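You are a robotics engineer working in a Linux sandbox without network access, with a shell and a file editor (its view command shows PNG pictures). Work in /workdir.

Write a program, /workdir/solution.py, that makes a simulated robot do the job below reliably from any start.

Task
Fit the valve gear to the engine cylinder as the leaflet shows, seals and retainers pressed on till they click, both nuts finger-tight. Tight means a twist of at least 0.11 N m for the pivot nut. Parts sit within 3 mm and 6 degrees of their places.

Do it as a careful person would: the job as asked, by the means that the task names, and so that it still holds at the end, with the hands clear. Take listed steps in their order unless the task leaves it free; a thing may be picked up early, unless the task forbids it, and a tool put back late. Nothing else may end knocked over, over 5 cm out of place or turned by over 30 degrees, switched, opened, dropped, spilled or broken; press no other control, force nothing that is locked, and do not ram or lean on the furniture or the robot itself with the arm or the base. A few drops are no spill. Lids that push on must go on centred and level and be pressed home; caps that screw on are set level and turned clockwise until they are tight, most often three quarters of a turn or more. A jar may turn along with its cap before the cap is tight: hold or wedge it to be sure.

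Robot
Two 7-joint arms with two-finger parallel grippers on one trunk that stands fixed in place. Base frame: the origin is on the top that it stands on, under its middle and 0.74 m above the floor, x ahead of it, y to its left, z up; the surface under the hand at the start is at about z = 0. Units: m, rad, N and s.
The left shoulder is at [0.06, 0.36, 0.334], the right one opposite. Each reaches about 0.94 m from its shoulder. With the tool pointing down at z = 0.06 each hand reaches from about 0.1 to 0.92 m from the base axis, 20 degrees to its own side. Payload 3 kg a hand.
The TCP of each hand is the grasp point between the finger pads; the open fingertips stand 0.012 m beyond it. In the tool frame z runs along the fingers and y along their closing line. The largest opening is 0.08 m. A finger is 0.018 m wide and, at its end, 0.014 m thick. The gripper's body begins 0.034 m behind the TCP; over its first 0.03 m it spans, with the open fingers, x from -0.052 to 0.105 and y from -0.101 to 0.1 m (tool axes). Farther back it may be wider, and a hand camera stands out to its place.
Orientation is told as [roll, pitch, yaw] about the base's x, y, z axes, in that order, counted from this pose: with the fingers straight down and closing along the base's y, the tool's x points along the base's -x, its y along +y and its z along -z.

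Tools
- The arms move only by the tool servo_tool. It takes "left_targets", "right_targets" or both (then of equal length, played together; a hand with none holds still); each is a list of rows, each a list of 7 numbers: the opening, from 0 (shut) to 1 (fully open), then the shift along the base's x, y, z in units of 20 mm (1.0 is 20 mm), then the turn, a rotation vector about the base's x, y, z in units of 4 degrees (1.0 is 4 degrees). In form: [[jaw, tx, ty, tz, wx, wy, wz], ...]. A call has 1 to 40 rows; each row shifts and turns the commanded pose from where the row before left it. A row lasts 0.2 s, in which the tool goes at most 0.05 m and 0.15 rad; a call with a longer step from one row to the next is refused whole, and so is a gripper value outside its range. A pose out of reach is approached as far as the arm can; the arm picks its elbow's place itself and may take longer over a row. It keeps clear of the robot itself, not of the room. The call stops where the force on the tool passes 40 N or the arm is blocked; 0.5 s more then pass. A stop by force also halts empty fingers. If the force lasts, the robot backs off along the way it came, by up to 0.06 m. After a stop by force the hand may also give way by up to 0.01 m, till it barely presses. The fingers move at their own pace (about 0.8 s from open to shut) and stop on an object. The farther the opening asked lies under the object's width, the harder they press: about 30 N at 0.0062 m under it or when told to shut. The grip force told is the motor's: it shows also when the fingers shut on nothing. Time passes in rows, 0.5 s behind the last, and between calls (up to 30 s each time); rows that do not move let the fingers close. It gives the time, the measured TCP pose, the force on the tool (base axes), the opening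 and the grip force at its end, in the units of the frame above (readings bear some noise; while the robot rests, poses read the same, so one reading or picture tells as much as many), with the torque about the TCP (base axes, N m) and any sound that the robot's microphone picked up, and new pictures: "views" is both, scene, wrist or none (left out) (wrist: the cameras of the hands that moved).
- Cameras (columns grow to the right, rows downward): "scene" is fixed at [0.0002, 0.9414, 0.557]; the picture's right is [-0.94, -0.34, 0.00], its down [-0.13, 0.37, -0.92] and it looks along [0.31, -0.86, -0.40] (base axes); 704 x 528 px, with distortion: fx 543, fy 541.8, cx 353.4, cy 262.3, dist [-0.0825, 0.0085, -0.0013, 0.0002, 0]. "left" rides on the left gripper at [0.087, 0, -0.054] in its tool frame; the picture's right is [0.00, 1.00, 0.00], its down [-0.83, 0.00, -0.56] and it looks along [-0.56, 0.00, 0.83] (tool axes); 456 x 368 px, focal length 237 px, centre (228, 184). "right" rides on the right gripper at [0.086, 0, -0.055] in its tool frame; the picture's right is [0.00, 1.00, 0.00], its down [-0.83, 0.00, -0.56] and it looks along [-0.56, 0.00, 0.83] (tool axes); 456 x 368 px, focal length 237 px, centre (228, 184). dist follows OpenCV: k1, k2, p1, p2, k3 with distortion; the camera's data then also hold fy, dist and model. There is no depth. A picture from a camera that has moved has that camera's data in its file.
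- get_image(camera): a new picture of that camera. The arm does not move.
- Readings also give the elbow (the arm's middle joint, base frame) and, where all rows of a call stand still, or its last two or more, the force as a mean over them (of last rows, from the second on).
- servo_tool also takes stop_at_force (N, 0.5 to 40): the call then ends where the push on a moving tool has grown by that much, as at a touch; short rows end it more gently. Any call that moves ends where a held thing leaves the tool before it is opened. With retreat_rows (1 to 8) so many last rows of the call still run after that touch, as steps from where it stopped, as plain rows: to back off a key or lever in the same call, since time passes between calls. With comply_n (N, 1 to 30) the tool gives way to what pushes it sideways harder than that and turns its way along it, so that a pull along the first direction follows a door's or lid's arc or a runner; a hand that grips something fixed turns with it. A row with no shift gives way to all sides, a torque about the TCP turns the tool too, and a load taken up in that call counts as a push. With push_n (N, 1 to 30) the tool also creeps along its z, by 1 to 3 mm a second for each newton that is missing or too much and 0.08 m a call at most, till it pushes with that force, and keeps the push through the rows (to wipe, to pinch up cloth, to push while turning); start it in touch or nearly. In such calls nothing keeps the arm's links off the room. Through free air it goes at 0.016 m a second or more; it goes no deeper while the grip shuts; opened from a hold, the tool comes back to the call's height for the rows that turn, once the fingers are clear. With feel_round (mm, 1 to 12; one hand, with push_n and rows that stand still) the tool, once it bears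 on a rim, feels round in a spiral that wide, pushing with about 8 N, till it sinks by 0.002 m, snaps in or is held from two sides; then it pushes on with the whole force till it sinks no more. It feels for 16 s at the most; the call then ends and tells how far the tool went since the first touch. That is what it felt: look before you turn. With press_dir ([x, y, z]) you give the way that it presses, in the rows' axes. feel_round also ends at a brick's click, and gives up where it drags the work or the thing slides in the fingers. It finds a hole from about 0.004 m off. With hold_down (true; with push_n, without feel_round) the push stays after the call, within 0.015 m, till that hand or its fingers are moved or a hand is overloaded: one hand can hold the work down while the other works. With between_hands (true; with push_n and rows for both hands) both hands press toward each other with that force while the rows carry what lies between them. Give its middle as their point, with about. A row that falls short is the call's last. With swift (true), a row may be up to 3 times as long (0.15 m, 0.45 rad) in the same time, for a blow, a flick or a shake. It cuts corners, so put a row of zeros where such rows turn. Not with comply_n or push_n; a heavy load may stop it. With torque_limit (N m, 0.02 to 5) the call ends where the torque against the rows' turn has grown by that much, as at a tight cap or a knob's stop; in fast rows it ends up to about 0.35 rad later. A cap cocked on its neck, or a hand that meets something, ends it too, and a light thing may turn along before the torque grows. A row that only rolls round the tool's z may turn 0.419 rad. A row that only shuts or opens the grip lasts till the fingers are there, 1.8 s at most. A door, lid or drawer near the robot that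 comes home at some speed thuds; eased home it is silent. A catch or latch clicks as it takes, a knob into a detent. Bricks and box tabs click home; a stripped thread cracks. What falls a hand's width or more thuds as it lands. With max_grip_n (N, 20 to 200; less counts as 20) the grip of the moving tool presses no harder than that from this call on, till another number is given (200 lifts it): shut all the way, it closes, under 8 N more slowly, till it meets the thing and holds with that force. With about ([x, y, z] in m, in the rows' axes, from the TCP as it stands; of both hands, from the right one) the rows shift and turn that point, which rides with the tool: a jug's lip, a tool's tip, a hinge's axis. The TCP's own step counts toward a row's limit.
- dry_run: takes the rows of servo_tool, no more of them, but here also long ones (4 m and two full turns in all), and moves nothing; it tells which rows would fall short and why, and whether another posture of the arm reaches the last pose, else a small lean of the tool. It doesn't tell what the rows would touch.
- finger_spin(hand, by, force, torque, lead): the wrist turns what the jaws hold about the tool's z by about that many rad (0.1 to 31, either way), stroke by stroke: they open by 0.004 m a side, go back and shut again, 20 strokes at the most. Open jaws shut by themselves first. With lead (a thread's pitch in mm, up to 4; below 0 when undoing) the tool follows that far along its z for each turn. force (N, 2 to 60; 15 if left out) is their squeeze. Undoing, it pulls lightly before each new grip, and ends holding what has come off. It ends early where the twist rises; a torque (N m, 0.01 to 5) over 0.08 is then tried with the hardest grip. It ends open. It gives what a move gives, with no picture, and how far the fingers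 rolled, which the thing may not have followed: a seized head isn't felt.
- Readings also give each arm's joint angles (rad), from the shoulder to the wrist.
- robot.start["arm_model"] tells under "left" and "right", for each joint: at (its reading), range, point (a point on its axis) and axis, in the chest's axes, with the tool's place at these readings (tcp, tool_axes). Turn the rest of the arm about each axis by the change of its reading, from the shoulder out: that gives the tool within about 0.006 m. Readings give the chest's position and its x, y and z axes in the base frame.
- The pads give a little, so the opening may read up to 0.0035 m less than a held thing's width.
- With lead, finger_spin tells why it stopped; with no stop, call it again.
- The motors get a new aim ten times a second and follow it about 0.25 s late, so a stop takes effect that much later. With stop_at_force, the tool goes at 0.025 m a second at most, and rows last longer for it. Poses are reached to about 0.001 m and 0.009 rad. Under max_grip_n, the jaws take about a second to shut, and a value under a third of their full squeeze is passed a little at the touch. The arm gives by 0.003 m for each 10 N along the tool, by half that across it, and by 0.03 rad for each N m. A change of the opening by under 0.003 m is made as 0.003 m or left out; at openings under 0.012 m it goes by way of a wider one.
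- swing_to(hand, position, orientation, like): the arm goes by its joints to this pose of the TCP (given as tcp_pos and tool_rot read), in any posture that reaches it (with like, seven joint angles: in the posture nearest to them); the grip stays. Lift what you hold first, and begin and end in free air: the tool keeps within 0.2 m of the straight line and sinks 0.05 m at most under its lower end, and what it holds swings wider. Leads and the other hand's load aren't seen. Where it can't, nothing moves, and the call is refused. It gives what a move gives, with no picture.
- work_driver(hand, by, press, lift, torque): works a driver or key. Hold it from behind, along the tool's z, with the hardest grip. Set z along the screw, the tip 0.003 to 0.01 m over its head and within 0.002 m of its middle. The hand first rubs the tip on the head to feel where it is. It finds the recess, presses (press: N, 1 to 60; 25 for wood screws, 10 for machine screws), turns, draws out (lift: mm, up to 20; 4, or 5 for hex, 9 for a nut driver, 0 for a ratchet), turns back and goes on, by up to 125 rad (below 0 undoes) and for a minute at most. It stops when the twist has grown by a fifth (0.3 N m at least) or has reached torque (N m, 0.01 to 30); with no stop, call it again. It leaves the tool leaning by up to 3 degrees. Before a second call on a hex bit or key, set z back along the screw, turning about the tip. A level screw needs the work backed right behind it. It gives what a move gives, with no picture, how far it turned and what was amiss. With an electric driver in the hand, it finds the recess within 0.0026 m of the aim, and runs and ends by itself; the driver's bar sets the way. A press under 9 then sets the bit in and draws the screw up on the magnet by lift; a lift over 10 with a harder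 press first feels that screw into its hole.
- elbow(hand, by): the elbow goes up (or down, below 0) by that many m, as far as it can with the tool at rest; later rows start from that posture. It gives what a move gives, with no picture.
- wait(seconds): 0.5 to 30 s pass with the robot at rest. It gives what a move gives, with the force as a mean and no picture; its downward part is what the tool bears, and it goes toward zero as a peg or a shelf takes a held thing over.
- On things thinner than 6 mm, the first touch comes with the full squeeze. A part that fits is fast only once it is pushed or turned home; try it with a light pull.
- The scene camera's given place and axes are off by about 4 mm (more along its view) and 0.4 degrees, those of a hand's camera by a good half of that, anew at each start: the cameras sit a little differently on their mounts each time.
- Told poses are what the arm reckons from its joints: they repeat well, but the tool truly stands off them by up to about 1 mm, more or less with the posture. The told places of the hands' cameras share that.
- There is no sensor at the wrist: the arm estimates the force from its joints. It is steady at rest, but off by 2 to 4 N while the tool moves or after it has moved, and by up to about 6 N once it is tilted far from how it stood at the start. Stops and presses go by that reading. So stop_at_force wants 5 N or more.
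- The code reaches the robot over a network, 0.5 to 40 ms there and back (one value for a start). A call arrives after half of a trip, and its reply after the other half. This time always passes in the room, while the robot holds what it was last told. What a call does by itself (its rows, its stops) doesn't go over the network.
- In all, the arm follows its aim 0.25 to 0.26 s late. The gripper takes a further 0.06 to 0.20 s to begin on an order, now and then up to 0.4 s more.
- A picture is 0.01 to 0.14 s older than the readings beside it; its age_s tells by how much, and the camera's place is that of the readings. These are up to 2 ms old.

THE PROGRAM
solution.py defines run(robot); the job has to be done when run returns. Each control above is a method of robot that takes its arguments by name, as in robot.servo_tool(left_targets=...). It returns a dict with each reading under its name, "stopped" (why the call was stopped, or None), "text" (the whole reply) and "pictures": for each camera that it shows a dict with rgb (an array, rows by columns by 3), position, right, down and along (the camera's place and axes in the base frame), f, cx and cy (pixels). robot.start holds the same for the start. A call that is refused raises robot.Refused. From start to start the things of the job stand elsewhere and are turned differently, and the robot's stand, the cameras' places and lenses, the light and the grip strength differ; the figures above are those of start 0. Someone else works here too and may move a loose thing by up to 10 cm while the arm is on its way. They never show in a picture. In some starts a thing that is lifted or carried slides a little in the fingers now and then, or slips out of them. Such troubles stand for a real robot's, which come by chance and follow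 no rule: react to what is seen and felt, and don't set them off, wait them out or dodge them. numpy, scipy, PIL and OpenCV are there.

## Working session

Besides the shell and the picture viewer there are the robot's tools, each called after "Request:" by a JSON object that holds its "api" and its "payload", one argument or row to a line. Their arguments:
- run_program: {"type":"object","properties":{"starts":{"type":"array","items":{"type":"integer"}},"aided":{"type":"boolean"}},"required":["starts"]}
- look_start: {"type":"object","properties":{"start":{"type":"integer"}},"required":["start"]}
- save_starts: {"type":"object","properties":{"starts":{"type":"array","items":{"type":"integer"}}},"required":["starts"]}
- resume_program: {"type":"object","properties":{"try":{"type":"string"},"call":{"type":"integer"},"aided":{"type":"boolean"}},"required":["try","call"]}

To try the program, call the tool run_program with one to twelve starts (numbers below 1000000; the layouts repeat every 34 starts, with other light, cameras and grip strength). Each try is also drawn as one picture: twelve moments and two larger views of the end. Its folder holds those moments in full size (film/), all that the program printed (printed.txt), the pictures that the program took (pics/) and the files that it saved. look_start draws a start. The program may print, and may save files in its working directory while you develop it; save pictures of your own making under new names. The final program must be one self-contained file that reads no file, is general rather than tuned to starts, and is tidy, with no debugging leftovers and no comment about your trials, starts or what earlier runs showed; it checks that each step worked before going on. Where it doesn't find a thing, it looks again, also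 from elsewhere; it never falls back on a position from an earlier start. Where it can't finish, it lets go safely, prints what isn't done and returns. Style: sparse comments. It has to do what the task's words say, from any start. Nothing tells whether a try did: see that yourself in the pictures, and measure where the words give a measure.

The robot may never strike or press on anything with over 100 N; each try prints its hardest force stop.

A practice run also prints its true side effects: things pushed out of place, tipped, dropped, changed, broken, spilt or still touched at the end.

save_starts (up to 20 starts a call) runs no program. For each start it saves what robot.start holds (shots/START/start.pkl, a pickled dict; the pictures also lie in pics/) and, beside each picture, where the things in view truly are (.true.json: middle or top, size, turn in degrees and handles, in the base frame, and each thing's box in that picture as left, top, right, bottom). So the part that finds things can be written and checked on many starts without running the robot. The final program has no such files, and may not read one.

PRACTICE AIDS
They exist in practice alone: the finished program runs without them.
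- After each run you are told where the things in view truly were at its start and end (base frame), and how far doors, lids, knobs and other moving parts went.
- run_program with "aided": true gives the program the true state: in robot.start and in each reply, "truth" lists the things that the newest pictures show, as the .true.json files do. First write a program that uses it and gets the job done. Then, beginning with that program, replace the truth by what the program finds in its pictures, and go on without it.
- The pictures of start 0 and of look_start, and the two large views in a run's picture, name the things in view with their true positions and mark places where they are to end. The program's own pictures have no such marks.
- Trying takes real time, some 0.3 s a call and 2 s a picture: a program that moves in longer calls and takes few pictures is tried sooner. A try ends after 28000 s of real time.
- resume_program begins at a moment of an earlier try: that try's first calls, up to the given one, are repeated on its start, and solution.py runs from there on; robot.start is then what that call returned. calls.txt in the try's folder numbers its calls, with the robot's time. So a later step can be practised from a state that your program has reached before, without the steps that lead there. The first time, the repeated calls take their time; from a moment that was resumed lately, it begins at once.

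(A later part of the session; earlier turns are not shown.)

```bash
cd /workdir && cat src/30_view.py; cat tools/state.py tools/dev.py | head -150; cat /tmp/t5.py /tmp/t9.py
```

```text
SPOKES = 1.06 * unit(block(*[(-1, 0, 1)] * 3))


class View:
    """One picture of a hand's camera."""

    def __init__(self, picture, arm):
        self.arm, self.opening = arm, arm.opening
        self.told = camera_pose(picture)
        self.tool = self.told @ arm.mount.inverse()
        rgb = picture["rgb"].astype(np.float32)
        self.size = np.array(rgb.shape[1::-1])
        self.focal = np.array([picture["f"], picture.get("fy", picture["f"])])
        self.centre = np.array([picture["cx"], picture["cy"]]) - 0.5
        if picture.get("dist") is not None:
            lens = np.c_[np.r_[np.diag(self.focal), [[0, 0]]], np.r_[self.centre, 1]]
            rgb = cv2.undistort(rgb, lens, np.array(picture["dist"], float))
        self.smooth = cv2.GaussianBlur(rgb, (0, 0), 0.6)
        self.clear = np.ones(rgb.shape[:2], np.float32)
        for side in (1, -1):
            for piece in FINGER:
                self.cover(balls(self.tool((piece + (0, self.opening / 2, 0)) * (1, side, 1)), 0.0003))
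        self.beside_fingers = self.clear.copy()

    @property
    def camera(self):
        return self.told @ self.arm.fix

    def tint(self):
        """How much greener, bluer and lighter each pixel is than the wood round it, in logs."""
        red, green, blue = cv2.split(np.log(self.smooth + 8))
        colour = np.dstack([green - red, blue - green, (red + green + blue) / 3])
        ahead = self.on_plane(np.dstack(np.meshgrid(*map(np.arange, self.size))), 0)[..., 0]
        warm = (self.beside_fingers > 0) & (colour[..., 0] < -0.18) & (colour[..., 1] < -0.27)
        likely = warm & (ahead > 0.05) & (ahead < 0.6)
        wood = np.median(colour[likely] if likely.sum() > 2000 else colour.reshape(-1, 3), 0)
        for reach, spread in ((25, (0.12, 0.15, 0.8)), (10, (0.07, 0.09, 0.45))):
            alike = np.float32(np.all(np.abs(colour - wood) < spread, -1) * self.beside_fingers)
            wood = (cv2.GaussianBlur(colour * alike[..., None], (0, 0), reach) + 0.02 * wood) \
                / (cv2.GaussianBlur(alike, (0, 0), reach)[..., None] + 0.02)
        return cv2.split(np.float32(colour - wood))

    def paints(self):
        """How plainly each pixel shows each of the colours that matter, from 0 to 1."""
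        green, blue, light = self.tint()
        paints = {"pale": ramp(blue, 0.05, 0.15), "brown": ramp(0.5 * blue - green, 0.04, 0.1) * ramp(green, -0.02, -0.06),
                  "green": ramp(np.minimum(green + 0.3 * blue, green - blue), 0.08, 0.2) * ramp(light, 0.1, -0.1),
                  "brass": ramp(blue - 0.3 * np.minimum(light, 0), -0.08, -0.22),
                  "dark": ramp(blue + green, 0.05, 0.2) * ramp(light, -0.2, -0.45) * ramp(blue, -0.03, 0.05),
                  "steel": ramp(blue + 0.2 * np.maximum(light, 0), 0.04, 0.12) * ramp(light, -0.5, -0.25)}
        paints["any"] = np.max([*paints.values()], 0)
        paints["black"], paints["dim"] = paints["dark"] * ramp(green, 0.45, 0.3), ramp(light, -0.4, -0.7)
        return paints

    def pixels(self, local):
        return self.centre + self.focal * local[..., :2] / np.maximum(local[..., 2:], 1e-3)

    def project(self, points):
        return self.pixels(self.camera.inverse()(points))

    def on_plane(self, pixels, z):
        camera = self.camera
        flat = (np.asarray(pixels) - self.centre) / self.focal
        rays = np.concatenate([flat, np.ones_like(flat[..., :1])], -1) @ camera.R.T
        return camera.p + rays * ((z - camera.p[2]) / np.minimum(rays[..., 2:], -1e-3))

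    def cover(self, solid):
        """Marks the picture as out of sight within the hull of these balls."""
        local = self.camera.inverse()(solid[:, :3])[:, None] + solid[:, None, 3:] * SPOKES
        local = local[local[..., 2] > 0.01]
        if len(local):
            hull = cv2.convexHull(np.clip(self.pixels(local), -2e4, 2e4).round().astype(np.int32))
            cv2.fillConvexPoly(self.clear, hull, 0)
            cv2.polylines(self.clear, [hull], True, 0, 3)

    def uncover(self, solid):
        """Takes back what was covered of these balls, save by the fingers."""
        covered, self.clear = self.clear, np.ones_like(self.clear)
        self.cover(solid)
        self.clear = np.where(self.clear, covered, self.beside_fingers)

    def sees(self, pixels, covered_too=False):
        inside = np.all((pixels > 3) & (pixels < self.size - 4), -1)
        return inside & (covered_too | (sample(self.clear, pixels) > 0.99))

    def shows(self, thing):
        return self.sees(self.project(thing.solid[:, :3])).mean() > 0.6

    def trace(self, rows, placed):
        """Pixels and outward normals of edge rows; placed is the thing in the camera's frame."""
        pixels = self.pixels(placed(rows[:, :3]))
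        along = unit(self.pixels(placed(rows[:, :3] + 1e-4 * rows[:, 3:6])) - pixels)
        normals = np.c_[along[:, 1], -along[:, 0]]
        outward = self.pixels(placed(rows[:, :3] + 1e-4 * rows[:, 6:9])) - pixels
        return pixels, normals * np.where(np.sum(normals * outward, 1) < 0, -1, 1)[:, None]

    def nearest_edges(self, pixels, normals, signs, reach):
        """Offsets along the normals to the likeliest edge within reach, with weights."""
        steps = np.arange(-reach - 1.5, reach + 1.6, 0.5)
        lines = pixels[:, None] + normals[:, None] * steps[:, None]
        along = np.c_[normals[:, 1], -normals[:, 0]][:, None]
        profile = sum(sample(self.smooth, lines + k * along) for k in (-0.8, 0, 0.8)) / 3
        slope = profile[:, 2:] - profile[:, :-2]
        strength = steepness(slope, signs[:, None]) * np.maximum(np.sqrt(90 / (profile.mean((1, 2)) + 20)), 1)[:, None]
        before, middle, after = strength[:, :-2], strength[:, 1:-1], strength[:, 2:]
        steps = steps[2:-2]
        peaks = (middle >= before) & (middle > after)
        merit = peaks * middle / (middle + 12) * np.exp(-0.7 * (steps / reach) ** 2)
        best = np.arange(len(pixels)), merit.argmax(1)
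        bend = np.minimum(before[best] - 2 * middle[best] + after[best], -1e-6)
        offset = steps[best[1]] + 0.5 * np.clip(0.5 * (before[best] - after[best]) / bend, -1, 1)
        return offset, peaks[best] * middle[best] ** 2 / (middle[best] ** 2 + 5 ** 2)


def steepness(slopes, signs):
    return np.where(signs == 0, norm(slopes) / np.sqrt(3), np.maximum(signs * slopes.mean(-1), 0))


def ramp(values, start, end):
    return np.clip((values - start) / (end - start), 0, 1)


def camera_pose(picture):
    axes = np.c_[picture["right"], picture["down"], picture["along"]]
    return Pose(picture["position"], Rotation.from_matrix(axes).as_matrix())


def sample(image, pixels):
    flat = np.clip(np.asarray(pixels, np.float32).reshape(-1, 2), -1e4, 1e4)
    padded = np.zeros((-(-max(len(flat), 1) // 512) * 512, 2), np.float32)
    padded[:len(flat)] = flat
    values = cv2.remap(image, padded.reshape(-1, 512, 2), None, cv2.INTER_LINEAR,
                       borderMode=cv2.BORDER_REPLICATE)
    values = values.reshape(-1, *image.shape[2:])[:len(flat)]
    return values.reshape(*np.shape(pixels)[:-1], *image.shape[2:])


def likeliest_values(shape, views, place, guess, spread, held=False, count=400):
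    """Of many values round the guess, those that put the shape's edges on the strongest slopes."""
    trials = np.random.default_rng(0).normal(size=(count, len(guess))) * np.linspace(0, 1, count)[:, None] ** 0.5
    merit = -0.01 * np.sum(trials ** 2, 1)
    for view in views:
        placed = place(guess, view)
        rows = shape.edges(placed.inverse().p)
        pixels, normals = view.trace(rows, placed)
        moves = [view.pixels(place(guess + 0.01 * step, view)(rows[:, :3])) - pixels for step in np.diag(spread)]
        pixels = pixels + np.tensordot(trials, moves, 1) / 0.01
        slope = sample(view.smooth, pixels + 0.8 * normals) - sample(view.smooth, pixels - 0.8 * normals)
        strength = steepness(slope, rows[:, 9])
        merit += np.sum(view.sees(pixels, held) * strength / (strength + 15), 1) / max(len(rows), 20)
    return guess + trials[merit.argmax()] * spread


def fit_edges(shape, views, place, guess, spread, reaches=(3, 2, 1.5, 1.5), held=False, search=False):
    """Moves a shape till its edges lie on those of the pictures.

    place(values, view) is the shape's pose in that camera's frame; spread is how far the values
    may be off the guess. Gives the values and the share of edges met in each picture.
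    """
    guess, spread = np.array(guess, float), np.array(spread, float)
    values = likeliest_values(shape, views, place, guess, spread, held) if search else guess.copy()
    for reach in reaches:
        matches = []
        for view in views:
            placed = place(values, view)
            rows = shape.edges(placed.inverse().p)
            pixels, normals = view.trace(rows, placed)
            seen = view.sees(pixels, held)
            rows, pixels, normals = rows[seen], pixels[seen], normals[seen]
            offset, weight = view.nearest_edges(pixels, normals, rows[:, 9], reach)
            matches.append((view, rows[:, :3], normals, np.sum(pixels * normals, 1) + offset, weight))

        def misses(trial):
            return [np.sum(view.pixels(place(trial, view)(points)) * normals, 1) - target
                    for view, points, normals, target, _ in matches]

        weights = np.concatenate([match[4] for match in matches])
        error = np.concatenate(misses(values))
        slopes = np.column_stack([(np.concatenate(misses(values + 1e-3 * step)) - error) / 1e-3
                                  for step in np.diag(spread)])
        change = np.zeros(len(values))
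        for _ in range(5):
            trust = weights / (1 + ((error + slopes @ change) / (0.3 * reach)) ** 2) ** 2
            change = -np.linalg.solve(slopes.T @ (trust[:, None] * slopes) + np.eye(len(values)),
                                      slopes.T @ (trust * error) + (values - guess) / spread)
        values += change * spread
    support = [np.sum(match[4] * (np.abs(miss) < 0.8)) / max(len(miss), 20)
               for match, miss in zip(matches, misses(values))]
    return values, np.array(support)


import sys,pickle,os,resource
d,stop,fn=sys.argv[1],int(sys.argv[2]),sys.argv[3]; os.chdir('/tmp')
f=open(d+'/rec.pkl','rb'); a=pickle.load(f)
if isinstance(a,tuple): st,log=a
else:
    st,log=a,[]
    while True:
        try: log.append(pickle.load(f))
        except Exception: break
G={}; exec(compile(open(d+'/solution.py').read(),'sol','exec'),G); G['Scout'].off=lambda s,t:''
class Stop(BaseException): pass
REF=[]
class Robot:
    class Refused(Exception): pass
    start=st; i=0
    def __getattr__(s,name):
        def call(**k):
            if s.i>=min(stop,len(log)): raise Stop()
            n,kk,o=log[s.i]
            if n!=name or (name=='swing_to' and max(abs(x-y) for x,y in zip(k['like'],kk['like']))>1e-3):
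                if name=='swing_to': REF.append((s.i,k)); raise s.Refused('replay')
                print('DIVERGED',s.i,n,name); raise Stop()
            s.i+=1; return o
        return call
jobs=[]; init=G['Scout'].__init__
def new(s,r): jobs.append(s); init(s,r)
G['Scout'].__init__=new
try: G['_run'](Robot())
except Stop: pass
j=jobs[0]; b=j.bench; P=lambda p:p and (p.p,p.R)
pickle.dump(dict(fix=[P(b.engine),P(b.holder),P(b.leaflet)],clutter=b.clutter,fitted=[(k.name,s) for k,s in b.fitted],loose=[(t.kind.name,P(t.pose)) for t in b.loose],
  arms=[(P(a.fix),P(a.engine),a.load and (a.load.kind.name,P(a.load.pose)),a.jaw) for a in j.arms],busy=j.arms.index(j.busy),refused=REF),open(fn,'wb'))
print('MEM',resource.getrusage(0).ru_maxrss//1000,'CPU',int(resource.getrusage(0).ru_utime))
import glob,pickle,json,os,sys
import numpy as np
src=''.join(open(f).read() for f in sorted(glob.glob('/workdir/src/*.py')))
exec(compile(src,'src','exec'),globals())
np.set_printoptions(precision=2,suppress=True,linewidth=170)
class FakeArm:
    def __init__(s,start,h):
        s.name=h; s.opening=.08; s.fix=Pose()
        tool=Pose(start[h+'_tcp_pos'],Rotation.from_euler('xyz',start[h+'_tool_rot']).as_matrix()@FINGERS_DOWN)
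        s.mount=tool.inverse()@camera_pose(start['pictures'][h])
def load(d):
    """views of an old-style log: returns arms, views by hand, truth"""
    n=int(d.rstrip('/').split('start')[-1]); st=pickle.load(open(f'/workdir/shots/{n}/start.pkl','rb'))
    arms={h:FakeArm(st,h) for h in('left','right')}; V={'left':[],'right':[]}; T={}
    for name,k,o in pickle.load(open(d+'/log.pkl','rb')):
        for h in arms:
            if h+'_grip_width' in o: arms[h].opening=o[h+'_grip_width']
        for h,p in o.get('pictures',{}).items():
            if h in V: V[h].append(View(p,arms[h])); V[h][-1].truth=o.get('truth')
        for t in o.get('truth',[]): T[(t['name'],*t['centre'])]=t
    return arms,V,list(T.values())
def engine_truth(T):
    r=np.mean([t['centre'] for t in T if t['name']=='push rod'],0); return np.array([r[0]-.08,r[1]+.2,0])
def draw(view,items,centre=None,half=90,sc=4,gam=1):
    """items: (shape, pose in camera)"""
    c=view.pixels(items[0][1](centre if centre is not None else [0,0,0])).astype(int)
    x0,y0=np.clip(c-half,0,view.size-2*half)
    im=(255*(view.smooth[y0:y0+2*half,x0:x0+2*half,::-1]/255)**gam).astype(np.uint8)
    im=cv2.resize(im,None,fx=sc,fy=sc,interpolation=cv2.INTER_CUBIC)
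    for sh,pl in items:
        rows=sh.edges(pl.inverse().p); px=view.pixels(pl(rows[:,:3])); ok=view.sees(px)
        for p,o in zip((px-[x0,y0]+.5)*sc-.5,ok): cv2.circle(im,tuple(np.int32(p*8)),8,(0,255,0) if o else (255,0,255),-1,cv2.LINE_AA,3)
    return im
def sheet(ims,cols,fn='/workdir/v/a.png'):
    ims=list(ims)
    while len(ims)%cols: ims.append(np.zeros_like(ims[0]))
    cv2.imwrite(fn,np.vstack([np.hstack(ims[i:i+cols]) for i in range(0,len(ims),cols)]))
DATA=sorted(glob.glob('/workdir/runs/008_*')+glob.glob('/workdir/runs/009_*'))
exec(open('/workdir/tools/aid.py').read())
class FakeRobot:
    def __init__(s,n): s.start=pickle.load(open(f'/workdir/shots/{n}/start.pkl','rb')) if isinstance(n,int) else n
def shot_truth(n): return [t for f in glob.glob(f'/workdir/shots/{n}/**/*.true.json',recursive=True) for t in (lambda j:j if isinstance(j,list) else j.get('things',j))(json.load(open(f)))]
def replay(d):
    """views of a Recorder log, with the arms' states"""
    st,log=read_rec(d); rb=FakeRobot(st); arms={h:Arm(rb,h) for h in('left','right')}; V=[]; T=st.get('truth')
    for i,(n,k,o) in enumerate(log):
        for h,a in arms.items():
            if h+'_tcp_pos' in o: a.read(o)
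        for h,p in o.get('pictures',{}).items():
            if h in arms:
                v=View(p,arms[h]); v.truth=o.get('truth'); v.state={h:(a.pose,a.joints) for h,a in arms.items()}; v.i=i; V.append(v)
    return arms,V,log
def survey_set(d):
    """(views that look at the bench from afar, truth list, engine place) for either log format"""
    if os.path.exists(d+'/log.pkl'):
        arms,V,T=load(d); return V['left']+V['right'],T,engine_truth(T)
    arms,V,log=replay(d); T=list({(t['name'],*t['centre']):t for v in V if v.i<53 for t in v.truth}.values())
    return [v for v in V if v.i<53],T,engine_truth(list({round(t['centre'][1],2):t for t in T if t['name']=='push rod'}.values()))
SETS=DATA+sorted(glob.glob('/workdir/runs/020_*'))
def start_views(d):
    st=read_rec(d)[0] if os.path.exists(d+'/rec.pkl') else FakeRobot(int(d.split('start')[-1])).start
    return [View(st['pictures'][h],FakeArm(st,h)) for h in('left','right')]
def bench_of(T,E):
    b=Bench(); b.engine=Pose(E); b.holder=Pose(E+(.08,-.2,0))
    lf=[t for t in T if t['name']=='leaflet' and abs(t['centre'][1]-E[1])<.45][0]; b.leaflet=Pose.flat(*lf['centre'][:2],0,np.radians(lf['yaw']+90))@Pose((-.094,0,0))
    return b
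def calibrated(d):
    V,T,E=survey_set(d); b=bench_of(T,E); bodies=[Arm(FakeRobot(0),h).body for h in('left','right')]
    for h in('left','right'):
        C=[v for v in V if v.arm.name==h and v.camera.p[2]<.315 and norm((v.tool.p-E)[:2])<.08]
        if len(C)>2: C[0].arm.fix=calibrate(Pose(E),C)[0]
    for v in V:
        v.paints
        for p in b.fixtures()+[x.stand for x in bodies]: v.cover(p)
    return V,T,b
def rollof(t): return int(round(np.degrees(np.arctan2(t.pose.R[2,1],t.pose.R[2,2]))))

def read_rec(d):
    f=open(d+'/rec.pkl','rb'); a=pickle.load(f)
    if isinstance(a,tuple): return a
    log=[]
    while True:
        try: log.append(pickle.load(f))
        except Exception: return a,log
def say(*a): print(*a)
Scout.off=lambda s,t:''
def state(run,start,call):
    """the job (in the present code's classes) as it stood just before that call of a run"""
    import subprocess
    d=f'/workdir/runs/{run:03d}_start{start}'; fn=f'/tmp/state_{run}_{start}_{call}.pkl'
    if not os.path.exists(fn): subprocess.run(['python3','/workdir/tools/state.py',d,str(call),fn],check=True)
    S=pickle.load(open(fn,'rb')); st,log=read_rec(d); job=Job(FakeRobot(st)); K={k.name:k for k in KINDS}; P=lambda p:p and Pose(*p)
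    b=job.bench; b.engine,b.holder,b.leaflet=map(P,S['fix']); b.clutter=S['clutter']; b.fitted=[(K[k],s) for k,s in S['fitted']]
    b.loose=[Thing(K[k],P(p)) for k,p in S['loose']]
    for a,(fix,eng,ld,jaw) in zip(job.arms,S['arms']):
        a.read(st if not call else [o for n,k,o in log[:call] if a.name+'_tcp_pos' in o][-1]); a.aim=a.pose; a.fix=P(fix); a.engine=P(eng); a.jaw=jaw; a.load=ld and Thing(K[ld[0]],P(ld[1]))
    job.busy=job.arms[S['busy']]; job.log=log
    return job
def view_at(job,i):
    n,k,o=job.log[i]; a=[a for a in job.arms if a.name in o['pictures']][0]; a.opening=[o[a.name+'_grip_width'] for n,k,o in job.log[:i+1] if a.name+'_grip_width' in o][-1]
    return View(o['pictures'][a.name],a)
class _A: pass
def load_set(fn):
    S=pickle.load(open(fn,'rb')); arms={}
    for h in S['fix']:
        a=arms[h]=_A(); a.name=h; a.opening=.08; a.fix=Pose(*S['fix'][h]); a.mount=Pose(*S['mount'][h])
    job=Job(FakeRobot(0)); job.bench=job.planner.bench=bench_of([S['leaflet']],S['E'])
    return job,[View(p,arms[h]) for h,p in S['views']],S['T']
import re
def logged(d):
    """views of a run with the calibrations as logged; arms get .engine"""
    arms,V,log=replay(d); txt=open(d+'/log.txt').read(); num=lambda s:np.array(s.split(),float)
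    rods=list({round(t['centre'][1],2):t for v in V[:14] for t in v.truth if t['name']=='push rod'}.values()); E=engine_truth(rods)
    for h,a in arms.items():
        m=re.findall(r'calib %s \[(.*?)\] \[(.*?)\]'%h,txt)
        if not m: a.engine=Pose(E); continue
        a.fix=Pose(num(m[-1][0])/1000,turn(*num(m[-1][1])/1000))
exec(open('/workdir/tools/dev.py').read())
for s,c,lo in ((34,(.332,.332,.006),200),(36,(.312,.336,.006),110),(39,(.288,-.126,.006),102)):
    arms,V,log,E=logged(f'/workdir/runs/031_start{s}')
    T=[t for v in V[:14] for t in v.truth]
    for a in (lo,lo+40):
        job=Job(FakeRobot(0)); job.bench=job.planner.bench=bench_of(T,E); job.visit=lambda *a,**k:[]; job.short_of=lambda k:False
        W=[v for v in V if a<v.i<a+40 and v.camera.p[2]>.25][:9]
        _s=say; say=lambda *a:0; job.survey(SEAL,W); say=_s
        print(s,len(W),[(round(float(t.merit),2),(t.middle*1000).round(),round(1000*norm(t.middle-c))) for t in job.bench.loose if t.kind is SEAL])
        th=min([t for t in job.bench.loose if t.kind is SEAL],key=lambda t:norm(t.middle-c))
        print('   ',[(rollof(t),round(float(m),2)) for m,t in ways_to_lie(th,job.nearest_views(th))])
exec(open('/workdir/tools/dev.py').read())
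import time
job=state(33,143,505); th=job.bench.loose[0]; print(th.middle,job.bench.leaflet.p,job.bench.leaflet.yaw)
W=[view_at(job,i-1) for i in (505,510,515)]
it=iter(W); job.visit=lambda *a,**k:[next(it)]
job.identify(th); print(th.middle,rollof(th),th.pose.R[:,2])
t=time.time(); g=job.planner.any_grasp(th); print(time.time()-t, g and (g.arm.name,g.tool.p,g.tool.R,g.opening,g.cost,hand_gap(g.tool,g.opening,job.bench.solid(th))))
ims=[]
for v in W:
    v.smooth=v.smooth*(.6+.4*v.clear[...,None]); ims.append(draw(v,[(NUT.shape,v.camera.inverse()@th.pose)],half=45,sc=4))
sheet(ims,3)
```

```bash
cd /workdir && grep -n "survey\|TROUBLE\|support\|lies" runs/034_start154/log.txt | sed "s/('roc.*('sea/('sea/; s/, ('spr.*//" | sed -n 1,200p | cut -c1-170 | tail -75
```

```text
20:  support seal 2 1.33 0.7694650665457177
33:  lies 0 [(0, 1.24), (90, 0.9), (-180, 0.67)] T[1, -1, 0]/0
34:  lies 2 [(0, 1.49), (90, 1.04), (180, 0.85)] T[1, -1, 0]/0
35:  support seal 2 1.49 0.7861534654528403
44:TROUBLE dropped on purpose [0.44 0.13 0.23] 
46:survey 6 [('sea', 0.39, 'T[-3, -1, -2]/90')
48:survey 14 [('sea', 0.45, 'T[-177, 80, -2]/90')
50:  lies 0 [(180, 0.93), (90, 0.69), (0, 0.6)] T[-175, 82, -2]/90
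51:  lies 2 [(180, 0.22), (90, 0.22), (0, 0.07)] T[-87, 68, -1]/90
52:  lies 3 [(90, 0.61), (176, 0.42), (0, 0.33)] T[6, -4, 0]/90
53:  support seal 3 0.61 0.28349861916942515
54:TROUBLE no seal lies where one seemed to [ 0.5  -0.26  0.22] 
56:survey 6 [('sea', 0.5, 'T[-162, 134, -2]/90')
57:survey 14 [('sea', 0.49, 'T[-273, -161, -112]/0')
59:  lies 0 [(-180, 0.98), (90, 0.79), (0, 0.54)] T[-278, -164, -112]/0
60:  lies 2 [(-180, 0.98), (90, 0.77), (0, 0.58)] T[-274, -163, -112]/0
61:  lies 3 [(-180, 0.85), (90, 0.67), (0, 0.54)] T[-277, -163, -111]/0
62:  support seal 3 0.85 0.3836443110964394
69:TROUBLE the fingers did not close on the seal [ 0.09 -0.11  0.02] 
74:survey 6 [('sea', 0.21, 'T[93, -181, -112]/0')
75:survey 14 [('sea', 0.41, 'T[-297, -212, -112]/0')
77:  lies 0 [(180, 0.71), (90, 0.68), (0, 0.36)] T[-295, -210, -112]/0
78:  lies 2 [(-180, 0.78), (81, 0.66), (0, 0.28)] T[-295, -211, -111]/0
79:  lies 3 [(-180, 0.78), (90, 0.64), (0, 0.28)] T[-295, -211, -111]/0
80:  support seal 3 0.78 0.2560955617225395
81:TROUBLE no seal lies where one seemed to [ 0.09 -0.14  0.22] 
83:survey 6 [('sea', 0.27, 'T[-297, -212, -112]/0')
84:survey 14 [('sea', 0.43, 'T[-177, 80, -2]/90')
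86:  lies 0 [(180, 0.88), (90, 0.73), (0, 0.57)] T[-176, 82, -1]/90
87:  lies 2 [(180, 0.75), (90, 0.66), (-2, 0.32)] T[-178, 82, -2]/90
88:  lies 3 [(-180, 0.27), (90, 0.22), (0, 0.1)] T[-145, 154, -1]/90
89:  support seal 3 0.27 0.06977111172165949
90:TROUBLE no seal lies where one seemed to [ 0.41 -0.25  0.23] 
92:survey 6 [('sea', 0.26, 'T[-297, -212, -112]/0')
93:survey 14 [('sea', 0.47, 'T[-177, 80, -2]/90')
95:  lies 0 [(-180, 0.95), (90, 0.68), (0, 0.56)] T[-175, 82, -1]/90
96:  lies 2 [(180, 0.28), (90, 0.26), (0, 0.13)] T[-156, 160, -2]/90
97:  lies 3 [(90, 0.21), (-180, 0.18), (0, 0.1)] T[-108, 182, 0]/90
98:  support seal 3 0.21 0.03974534113706573
99:TROUBLE no seal lies where one seemed to [ 0.42 -0.19  0.22] 
101:survey 6 [('sea', 0.48, 'T[-270, -163, -112]/0')
102:survey 14 [('sea', 0.44, 'T[-162, 134, -2]/90')
104:  lies 0 [(-180, 0.67), (90, 0.59), (0, 0.45)] T[-162, 131, -1]/90
105:  lies 2 [(-180, 0.71), (90, 0.66), (0, 0.35)] T[-161, 132, -1]/90
106:  lies 3 [(-180, 0.71), (90, 0.59), (0, 0.33)] T[-162, 133, -1]/90
107:  support seal 3 0.71 0.23899865065499246
108:TROUBLE no seal lies where one seemed to [ 0.41 -0.2   0.22] 
110:survey 6 [('sea', 0.26, 'T[-297, -212, -112]/0')
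111:survey 14 [('sea', 0.26, 'T[-297, -212, -112]/0')
113:  lies 0 [(180, 0.72), (90, 0.7), (0, 0.38)] T[-296, -210, -111]/0
114:  lies 2 [(180, 0.73), (90, 0.59), (0, 0.33)] T[-296, -210, -111]/0
115:  lies 3 [(180, 0.72), (90, 0.57), (0, 0.33)] T[-296, -210, -111]/0
116:  support seal 3 0.72 0.2821171342100441
117:TROUBLE no seal lies where one seemed to [ 0.14 -0.14  0.23] 
119:survey 6 [('sea', 0.45, 'T[-177, 80, -2]/90')
120:survey 14 [('sea', 0.43, 'T[-177, 80, -2]/90')
122:  lies 0 [(180, 0.87), (90, 0.7), (0, 0.59)] T[-179, 82, -2]/90
123:  lies 2 [(90, 0.22), (180, 0.18), (0, 0.04)] T[-156, 163, 0]/90
124:  lies 3 [(90, 0.36), (-180, 0.33), (0, 0.19)] T[-122, 173, 0]/90
125:  support seal 3 0.36 0.05074968810587558
126:TROUBLE no seal lies where one seemed to [ 0.41 -0.19  0.22] 
128:survey 6 [('sea', 0.5, 'T[-268, -163, -112]/0')
129:survey 14 [('sea', 0.47, 'T[-177, 80, -2]/90')
131:  lies 0 [(180, 0.96), (90, 0.7), (0, 0.59)] T[-175, 82, -2]/90
132:  lies 2 [(180, 0.24), (90, 0.21), (0, 0.07)] T[-88, 68, -2]/90
133:  lies 3 [(90, 0.63), (0, 0.36), (179, 0.28)] T[0, 1, 1]/90
134:  support seal 3 0.63 0.3369800766964894
135:TROUBLE no seal lies where one seemed to [ 0.5  -0.26  0.22] 
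137:survey 6 [('sea', 0.29, 'T[95, -190, -112]/0')
138:survey 14 [('sea', 0.29, 'T[-162, 134, -2]/90')
140:  lies 0 [(-180, 0.72), (90, 0.61), (0, 0.45)] T[-162, 131, -1]/90
141:  lies 2 [(180, 0.75), (90, 0.69), (0, 0.36)] T[-162, 132, -2]/90
142:  lies 3 [(180, 0.72), (90, 0.61), (0, 0.33)] T[-162, 132, -1]/90
143:  support seal 3 0.72 0.23066867479269906
144:TROUBLE no seal lies where one seemed to [ 0.41 -0.2   0.23] 
```

```bash
cd /workdir && grep -n "survey\|TROUBLE\|support\|lies\|^seal\|grip\|see " runs/034_start151/log.txt | sed "s/('roc.*('sea/('sea/; s/, ('spr.*//" | cut -c1-190 | head -50; sed -n 170,208p runs/034_start149/log.txt | cut -c1-250
```

```text
3:survey 8 [('sea', 0.85, 'T[2, 1, -1]/0')
4:  lies 0 [(0, 1.17), (90, 0.88), (180, 0.67)] T[2, 1, 0]/0
5:  support seal 0 1.17 0.660357349359782
6:seal -21 right True [-165.57  136.82    6.12] 0 lean 0.00
8:  see [-2.63 -0.89 -0.14] [0.82] 0.69 T[-1, 0, -1]/0
9:  see [ 0.02  0.16 -0.63] [0.82 0.69] 0.71 T[-1, 0, -1]/0
10:  see [ 0.01  0.38 -0.54] [0.83 0.69 0.64] 0.88 T[-1, 1, -2]/0
11:  grip 0.0134 0.0146 [-0.75  0.42  0.59]
15:TROUBLE dropped on purpose [0.27 0.14 0.23] 
17:survey 6 [('sea', 0.85, 'T[0, 1, -1]/0')
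18:  lies 0 [(0, 1.06), (90, 0.79), (-180, 0.63)] T[0, 1, -1]/0
19:  lies 2 [(0, 1.37), (-180, 0.75), (90, 0.73)] T[-2, 0, -1]/0
20:  support seal 2 1.37 0.7090177406574767
21:seal -21 right False [-90.79  60.8    5.71] 0 lean 0.72
22:  see [ 0.77  0.46 -0.01] [0.69] 0.56 T[-1, 0, -1]/0
23:  see [-0.12  0.05 -0.07] [0.67 0.74] 0.35 T[-1, 0, -1]/0
24:  see [ 0.02 -0.16 -0.2 ] [0.69 0.68 0.52] 0.55 T[-1, 0, -1]/0
25:  grip 0.0 0.0146 [-0.14 -0.38  0.34]
26:TROUBLE the fingers did not close on the seal [0.25 0.15 0.02] 
28:survey 6 [('sea', 0.81, 'T[2, 1, -1]/0')
29:  lies 0 [(90, 1.25), (-180, 1.17), (0, 0.71)] T[1, -1, 0]/103
30:  lies 2 [(90, 1.06), (-180, 0.93), (0, 0.68)] T[0, 0, 0]/103
31:  lies 3 [(90, 1.11), (-180, 0.97), (0, 0.69)] T[-2, 1, 0]/103
32:  support seal 3 1.11 0.4839932241247717
33:  lies 2 [(0, 1.56), (90, 0.88), (-180, 0.77)] T[-2, 1, -1]/0
34:  support seal 2 1.56 0.8494333224561581
35:seal -21 right True [107.27 -67.85   5.24] 0 lean 0.00
36:  see [ 0.17 -0.55 -0.06] [0.85] 0.73 T[-1, 1, -1]/0
37:  see [ 0.03 -0.08 -0.49] [0.86 0.79] 0.76 T[-1, 1, -2]/0
38:  see [ 0.15 -0.05 -0.17] [0.85 0.82 0.67] 0.72 T[-1, 1, -2]/0
39:  grip 0.0138 0.0145 [ 0.68 -0.11  0.2 ]
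48:  lies 0 [(-180, 1.18), (90, 1.08), (0, 0.72)] T[0, 1, -2]/103
49:  lies 2 [(90, 1.13), (-180, 0.97), (0, 0.68)] T[-2, 0, 0]/103
50:  lies 3 [(103, 1.23), (-180, 0.98), (6, 0.68)] T[-2, 0, -1]/103
51:  support seal 3 1.23 0.6586268525987194
52:TROUBLE no seal can be taken [0.25 0.12 0.23] 
54:survey 6 [('sea', 0.58, 'T[-3, 2, -2]/103')
55:  lies 0 [(90, 1.22), (-180, 1.06), (0, 0.71)] T[-2, 0, 0]/103
56:  lies 2 [(90, 1.23), (-180, 0.9), (0, 0.56)] T[-2, -1, 0]/103
57:  support seal 2 1.23 0.5256544158298748
58:TROUBLE no seal can be taken [0.26 0.15 0.23] 
60:survey 6 [('sea', 0.55, 'T[-2, 2, -2]/103')
61:  lies 0 [(90, 1.01), (-180, 0.87), (0, 0.66)] T[-2, 0, 0]/103
62:  lies 2 [(90, 0.93), (-180, 0.72), (0, 0.57)] T[0, 0, 0]/103
63:  lies 3 [(90, 1.01), (-180, 0.8), (0, 0.54)] T[2, 1, 0]/103
64:  support seal 3 1.01 0.45685980749108906
65:TROUBLE no seal can be taken [0.25 0.13 0.23] 
67:survey 6 [('sea', 0.52, 'T[0, 2, -2]/103')
68:  lies 0 [(90, 1.26), (-180, 0.76), (0, 0.59)] T[0, 0, 0]/103
69:  lies 2 [(90, 0.98), (-180, 0.7), (0, 0.53)] T[-2, -1, 0]/103
  home 0.8 stopped in row 15 (right hand) thud
push rod -21 right True [  79.65 -176.12   70.18] 0 lean 0.00
  see [ 1.25 -0.09  0.05] [0.34] 0.26 T[0, -1, -1]/0
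  see [0.18 0.02 0.09] [0.36 0.33] 0.3 T[0, -1, -1]/0
  see [-0.06  0.04  0.06] [0.35 0.34 0.38] 0.34 T[0, -1, -1]/0
  grip 0.0053 0.006 [0.35 0.1  0.23]
  load [(([-0.22, -0.04, -0.03]), (0.35))]
   !! 555 servo_tool ['heard: thud']
DROPPED push rod [ 0.4  -0.05  0.33]
TROUBLE dropped on purpose [ 0.4  -0.05  0.33] 
  holder [  79.8  -199.94   -0.31] [([0.46, 0.57]), ([0.14, 0.19])]
survey 6 [('roc', 0.79, 'T[-1, 1, 0]/0'), ('roc', 0.86, 'T[0, 1, 0]/0'), ('nut', 0.67, 'T[-1, 0, -1]/0'), ('nut', 0.7, 'T[0, -1, -1]/0'), ('pus', 0.45, 'T[-9, -10, -27]/70'), ('pus', 1.02, 'T[-1, 0, -1]/0')] 540
survey 14 [('roc', 0.81, 'T[-1, 0, 0]/0'), ('roc', 0.86, 'T[0, 1, 0]/0'), ('nut', 0.72, 'T[-1, -1, -1]/0'), ('nut', 0.73, 'T[-1, 0, -1]/0'), ('pus', 0.33, 'T[0, 47, -1]/0'), ('pus', 1.02, 'T[-1, 0, -1]/0')] 1123
  rod end -21 [0.2  0.21 0.31]
  rod end 21 [0.18 0.29 0.14]
push rod -21 left True [  79.87 -224.01   70.08] 0 lean 0.00
  see [0.26 0.06 0.01] [0.43] 0.1 T[-1, 0, -1]/0
  see [-0.04 -0.05 -0.16] [0.44 0.4 ] 0.12 T[-1, 0, -1]/0
  see [ 0.09 -0.03 -0.06] [0.43 0.4  0.45] 0.11 T[0, 0, -1]/0
  grip 0.0053 0.006 [-0.35 -0.01  0.15]
  load [(([0.27, 0.08, 0.03]), (0.37))]
  engine [ 0.15 -0.29  0.14] [0.77 0.77]
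  load [(([ 0.13, -0.03,  0.  ]), (0.58))]
  held T[0, 0, -1]/0
  in -6.8  
  down 6.8 
  home -0.7 stopped in row 9 (left hand):  
  rod end -21 [0.81]
push rod 21 left True [  80.18 -176.32   70.16] 0 lean 0.00
  see [ 0.67 -0.16  0.02] [0.13] 0.02 T[24, -57, 40]/70
  see [-0.35  0.05 -0.02] [0.14 0.11] 0.01 T[24, -57, 40]/70
TROUBLE the push rod is no longer there [ 0.42 -0.1   0.16] 
  holder [  79.73 -199.92   -0.24] [([0.12, 0.08]), ([0.15, 0.12])]
survey 6 [('roc', 0.8, 'T[-1, 0, 0]/0'), ('roc', 0.82, 'T[0, 1, 0]/0'), ('nut', 0.68, 'T[0, -2, -1]/0'), ('nut', 0.8, 'T[-3, 0, -1]/0'), ('pus', 0.28, 'T[24, -57, 40]/70')] 893
survey 14 [('roc', 0.83, 'T[-2, 1, 0]/0'), ('roc', 0.84, 'T[0, 1, 0]/0'), ('nut', 0.66, 'T[0, -1, -1]/0'), ('nut', 0.69, 'T[-3, 0, -1]/0'), ('pus', 0.3, 'T[224, -401, -27]/70')] 1211
  rod end 21 [0.17 0.3  0.13]
  lies 0 [(90, 0.5)] T[222, -397, -27]/70
  support push rod 0 0.5 0.45908056027762684
TROUBLE no push rod lies where one seemed to [0.35 0.11 0.22] 
```

```bash
cd /workdir && cat tools/aid.py | head -60; for d in runs/02[7-9]_start* runs/03*_start*; do grep -h -A6 "slipped\|DROPPED" $d/log.txt | grep -A6 "push rod\|slipped" >/dev/null; done; grep -h "^push rod" runs/02[7-9]_start*/log.txt runs/03*_start*/log.txt | awk '{print $0}' | grep -v " 70\.[0-9]* *\] 0 lean\| 7[01]\.[0-9]*\]\| 69\.[0-9]*\]" | cut -c1-100
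```

```text
NAMES={"valve stem seal":SEAL,"valve spring":SPRING,"spring retainer":RETAINER,"push rod":ROD,"rocker arm":ROCKER,"pivot nut":NUT}
def truth_thing(t):
    k=NAMES[t['name']]; yaw=np.radians(t['yaw']+(90 if k is ROCKER else 0))
    return Thing(k,Pose.flat(*t['centre'][:2],.006 if k is ROD else 0,yaw))
def truth_bench(T):
    T=list({(t['name'],*t['centre']):t for t in T}.values())
    rods=[t['centre'] for t in T if t['name']=='push rod']
    if len(rods)<2: return None
    b=Bench(); r=np.mean(rods,0)
    b.engine=Pose((r[0]-.08,r[1]+.2,0)); b.holder=Pose((r[0],r[1],0))
    for t in T:
        if t['name'] in NAMES: b.loose.append(truth_thing(t))
        if t['name']=='leaflet' and abs(t['centre'][1]-b.engine.p[1])<.45: b.leaflet=Pose.flat(*t['centre'][:2],0,np.radians(t['yaw']+90))@Pose((-.094,0,0))
    return b
push rod -21 right True [  80.28 -176.3    69.7 ] 0 lean 0.00
push rod 21 right True [  79.46 -176.49   71.1 ] 0 lean 0.00
push rod 21 left True [-152.73  -88.83    4.2 ] 90 lean 0.80
push rod 21 right True [-187.48 -125.51    5.37] 90 lean 0.80
push rod -21 left False [-189.89 -145.28    2.83] 90 lean 0.30
push rod -21 left True [ 82.69 297.98   4.23] 90 lean 0.80
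push rod 21 left True [ 85.46 303.19   3.33] 90 lean 0.80
push rod -21 left False [ -72.66 -156.71    4.22] 90 lean 0.00
push rod -21 left True [-133.75 -138.99    3.35] 90 lean 0.90
push rod 21 right False [-130.06 -145.33    3.32] 90 lean 0.01
push rod 21 left True [ -58.01 -199.56    4.08] 90 lean 0.80
push rod 21 left False [ 64.98 247.31   3.8 ] 90 lean 0.00
push rod 21 left True [ 82.33 179.46   2.83] 90 lean 0.80
push rod 21 left False [ 80.33 180.17   3.67] 90 lean 0.00
push rod 21 left True [ 62.15 281.54   3.65] 90 lean 0.80
push rod 21 right True [ 21.41 351.07   3.47] 90 lean 0.80
push rod 21 right True [  79.99 -224.12   69.6 ] 0 lean 0.00
push rod -21 left False [ 157.19 -355.01    3.49] 90 lean 0.00
push rod -21 left True [ 39.26 199.45   2.91] 90 lean 0.80
push rod 21 left False [112.88 -89.48   2.71] 90 lean 0.46
push rod 21 left True [ 61.5  218.57   3.17] 90 lean 0.80
push rod -21 right True [ -25.88 -117.54    3.27] 90 lean 0.80
push rod 21 right True [  28.87 -238.03    2.06] 90 lean 0.80
push rod 21 right False [  14.14 -176.39    3.59] 90 lean 0.47
push rod 21 right False [  12.52 -175.31    3.18] 90 lean 0.47
push rod 21 left True [ 63.88 298.24   2.96] 90 lean 0.80
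push rod -21 left True [  19.65 -163.77    3.02] 90 lean 0.80
push rod 21 left True [  33.77 -216.      4.61] 90 lean 0.80
push rod 21 left True [  37.1  -204.14    2.25] 90 lean 0.80
push rod 21 left False [109.64 -88.28   1.81] 90 lean 0.21
push rod 21 left True [ 64.11 247.73   2.84] 90 lean 0.80
```

```bash
cd /workdir && for d in runs/02[7-9]_start* runs/03*_start*; do awk -v d=$d '/^(seal|spring|retainer|push rod|rocker arm|nut) /{k=$1} /TROUBLE a part slipped/{print d, k, $0}' $d/log.txt; done | awk '{print $2}' | sort | uniq -c; ls -d runs/02[7-9]_start* runs/03*_start* | wc -l;  for d in runs/02[7-9]_start* runs/03*_start*; do awk -v d=$d '/^(seal|spring|retainer|push rod|rocker arm|nut) /{k=$1} /TROUBLE a part slipped/{if (k=="push") print d, k, $0}' $d/log.txt; done | cut -c1-130
```

```text
     11 nut
     11 push
      5 retainer
      5 rocker
      7 seal
     13 spring
53
runs/027_start123 push TROUBLE a part slipped out of the fingers [0.31 0.15 0.16] stopped in row 16 (right hand): the held thing l
runs/027_start124 push TROUBLE a part slipped out of the fingers [ 0.42 -0.1   0.19] stopped in row 5 (right hand): the held thing
runs/033_start145 push TROUBLE a part slipped out of the fingers [0.32 0.1  0.19] stopped in row 9 (left hand): the held thing lef
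runs/033_start148 push TROUBLE a part slipped out of the fingers [0.31 0.11 0.18] stopped in row 10 (right hand): the held thing l
runs/034_start138 push TROUBLE a part slipped out of the fingers [ 0.42 -0.14  0.21] stopped in row 6 (left hand): the held thing 
runs/034_start141 push TROUBLE a part slipped out of the fingers [ 0.42 -0.14  0.22] stopped in row 7 (left hand): the held thing 
runs/034_start141 push TROUBLE a part slipped out of the fingers [0.33 0.1  0.18] stopped in row 11 (left hand): the held thing le
runs/034_start142 push TROUBLE a part slipped out of the fingers [ 0.42 -0.1   0.19] stopped in row 4 (left hand): the held thing 
runs/034_start142 push TROUBLE a part slipped out of the fingers [ 0.37 -0.21  0.34] stopped (right hand): the held thing left the
runs/034_start142 push TROUBLE a part slipped out of the fingers [ 0.35 -0.08  0.07] stopped in row 4 (right hand): the held thing
runs/034_start150 push TROUBLE a part slipped out of the fingers [ 0.37 -0.2   0.29] stopped in row 16 (left hand): the held thing
```

```bash
cd /workdir && sed -n 21,27p runs/034_start151/log.txt; grep -n "" runs/034_start151/calls.txt | sed -n 85,125p | cut -c1-110; cat src/35_body.py | sed -n 1,70p
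```

```text
seal -21 right False [-90.79  60.8    5.71] 0 lean 0.72
  see [ 0.77  0.46 -0.01] [0.69] 0.56 T[-1, 0, -1]/0
  see [-0.12  0.05 -0.07] [0.67 0.74] 0.35 T[-1, 0, -1]/0
  see [ 0.02 -0.16 -0.2 ] [0.69 0.68 0.52] 0.55 T[-1, 0, -1]/0
  grip 0.0 0.0146 [-0.14 -0.38  0.34]
TROUBLE the fingers did not close on the seal [0.25 0.15 0.02] 
  holder [  80.27 -200.36   -1.06] [([0.48, 0.58]), ([0.5 , 0.53])]
85:85 121.2 s swing_to
86:86 121.2 s get_image
87:87 129.2 s swing_to
88:88 132.1 s swing_to
89:89 134.2 s swing_to
90:90 137.2 s swing_to
91:91 137.2 s dry_run
92:92 144.2 s servo_tool
93:93 144.2 s get_image
94:94 146.5 s servo_tool
95:95 147.8 s swing_to
96:96 147.9 s dry_run
97:97 154.1 s servo_tool
98:98 154.1 s get_image
99:99 156.5 s servo_tool
100:100 162.3 s swing_to
101:101 162.3 s dry_run
102:102 163.7 s servo_tool
103:103 164.6 s servo_tool
104:104 167.2 s servo_tool
105:105 167.2 s get_image
106:106 169.1 s servo_tool
107:107 170.8 s servo_tool
108:108 170.8 s get_image
109:109 172.7 s servo_tool
110:110 174.2 s servo_tool
111:111 174.2 s get_image
112:112 175.7 s servo_tool
113:113 176.8 s servo_tool
114:114 180.0 s servo_tool
115:115 182.3 s swing_to
116:116 184.3 s swing_to
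117:117 188.4 s swing_to
118:118 188.4 s get_image
119:119 190.8 s swing_to
120:120 190.9 s get_image
121:121 193.1 s swing_to
122:122 193.2 s get_image
123:123 195.4 s swing_to
124:124 195.4 s get_image
125:125 198.0 s swing_to


def balls(points, radius):
    points = np.reshape(points, (-1, 3))
    return np.c_[points, np.broadcast_to(radius, len(points))]


def chain(start, end, radius, pitch):
    return balls(np.linspace(start, end, int(norm(np.subtract(end, start)) / pitch) + 2), radius)


def crate(low, high, pitch=8):
    """Balls over the sides and the top of a box that is given in mm."""
    low, high = np.array(low) * MM, np.array(high) * MM
    ticks = [np.linspace(a, b, int((b - a) / MM / pitch) + 2) for a, b in zip(low, high)]
    points = np.stack(np.meshgrid(*ticks), -1).reshape(-1, 3)
    return balls(points[np.any(points == high, 1) | np.any(points[:, :2] == low[:2], 1)], MM)


def moved(solid, pose):
    return np.c_[pose(solid[:, :3]), solid[:, 3]]


def gap_between(some, others):
    return np.min(cdist(some[:, :3], others[:, :3]) - some[:, 3:] - others[:, 3], initial=1.0)


# Rounded boxes in the tool's frame (mm): the core's low corner, its high corner and the rounding.
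FINGER_BOXES = np.array([(-8, 1, -6, 8, 13, 11, 1), (-8, 9, -14, 8, 19, -6, 2),
                         (-9, 12, -24, 9, 25, -16, 2), (-9, 6, -40, 9, 25, -27, 2)]) * MM
HAND_BOXES = np.array([(-14, -98, -107, 14, 98, -38, 5), (-17, -92, -107, 17, 92, -75, 5),
                       (-20, -50, -107, 20, 50, -66, 6), (-51, -17, -80, 0, 17, -46, 1),
                       (94, 0, -66, 94, 0, -66, 18.5), (55, 0, -82, 78, 0, -76, 7),
                       (25, 0, -93, 55, 0, -86, 7), (0, 0, -260, 0, 0, -125, 44),
                       (-16, -82, -146, 16, 82, -130, 12)]) * MM


@functools.lru_cache(64)
def hand_boxes(opening):
    finger = FINGER_BOXES + np.array([0, 1, 0, 0, 1, 0, 0]) * opening / 2
    boxes = np.r_[finger, finger * (1, -1, 1, 1, -1, 1, 1), HAND_BOXES]
    return (boxes[:, :3] + boxes[:, 3:6]) / 2, np.abs(boxes[:, 3:6] - boxes[:, :3]) / 2, boxes[:, 6]


def hand_gap(tool, opening, solid):
    """The least distance from a hand to the balls, up to 0.03 m."""
    local = (solid[:, :3] - tool.p) @ tool.R
    near = np.all(np.abs(local - (0.03, 0, -0.145)) < (0.115, 0.135, 0.19) + solid[:, 3:], 1)
    middles, halves, rounding = hand_boxes(opening)
    beyond = np.maximum(np.abs(local[near, None] - middles) - halves, 0)
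    gaps = np.sqrt(np.einsum("ijk,ijk->ij", beyond, beyond)) - rounding - solid[near, 3:]
    return gaps.min(initial=0.03)


def hand_depth(axes, opening):
    """How far the fingers, and how far the rest of the hand, reach down below the TCP."""
    middles, halves, rounding = hand_boxes(opening)
    depths = halves @ np.abs(axes[2]) - middles @ axes[2] + rounding
    return depths[:8].max(), depths[8:].max()


ELBOW_UP = 0, -0.2, 0, 2.2, 0, 1.2, 0
ELBOW_ASIDE = 0.5, 0.4, -0.6, 2.0, -0.3, 1.0, 0
ELBOW_OUT = 1.1, -1.1, -1.45, 2.85, -1.3, 1.1, 0


class Body:
    """The kinematics of one arm."""

    def __init__(self, start, name, tool):
```

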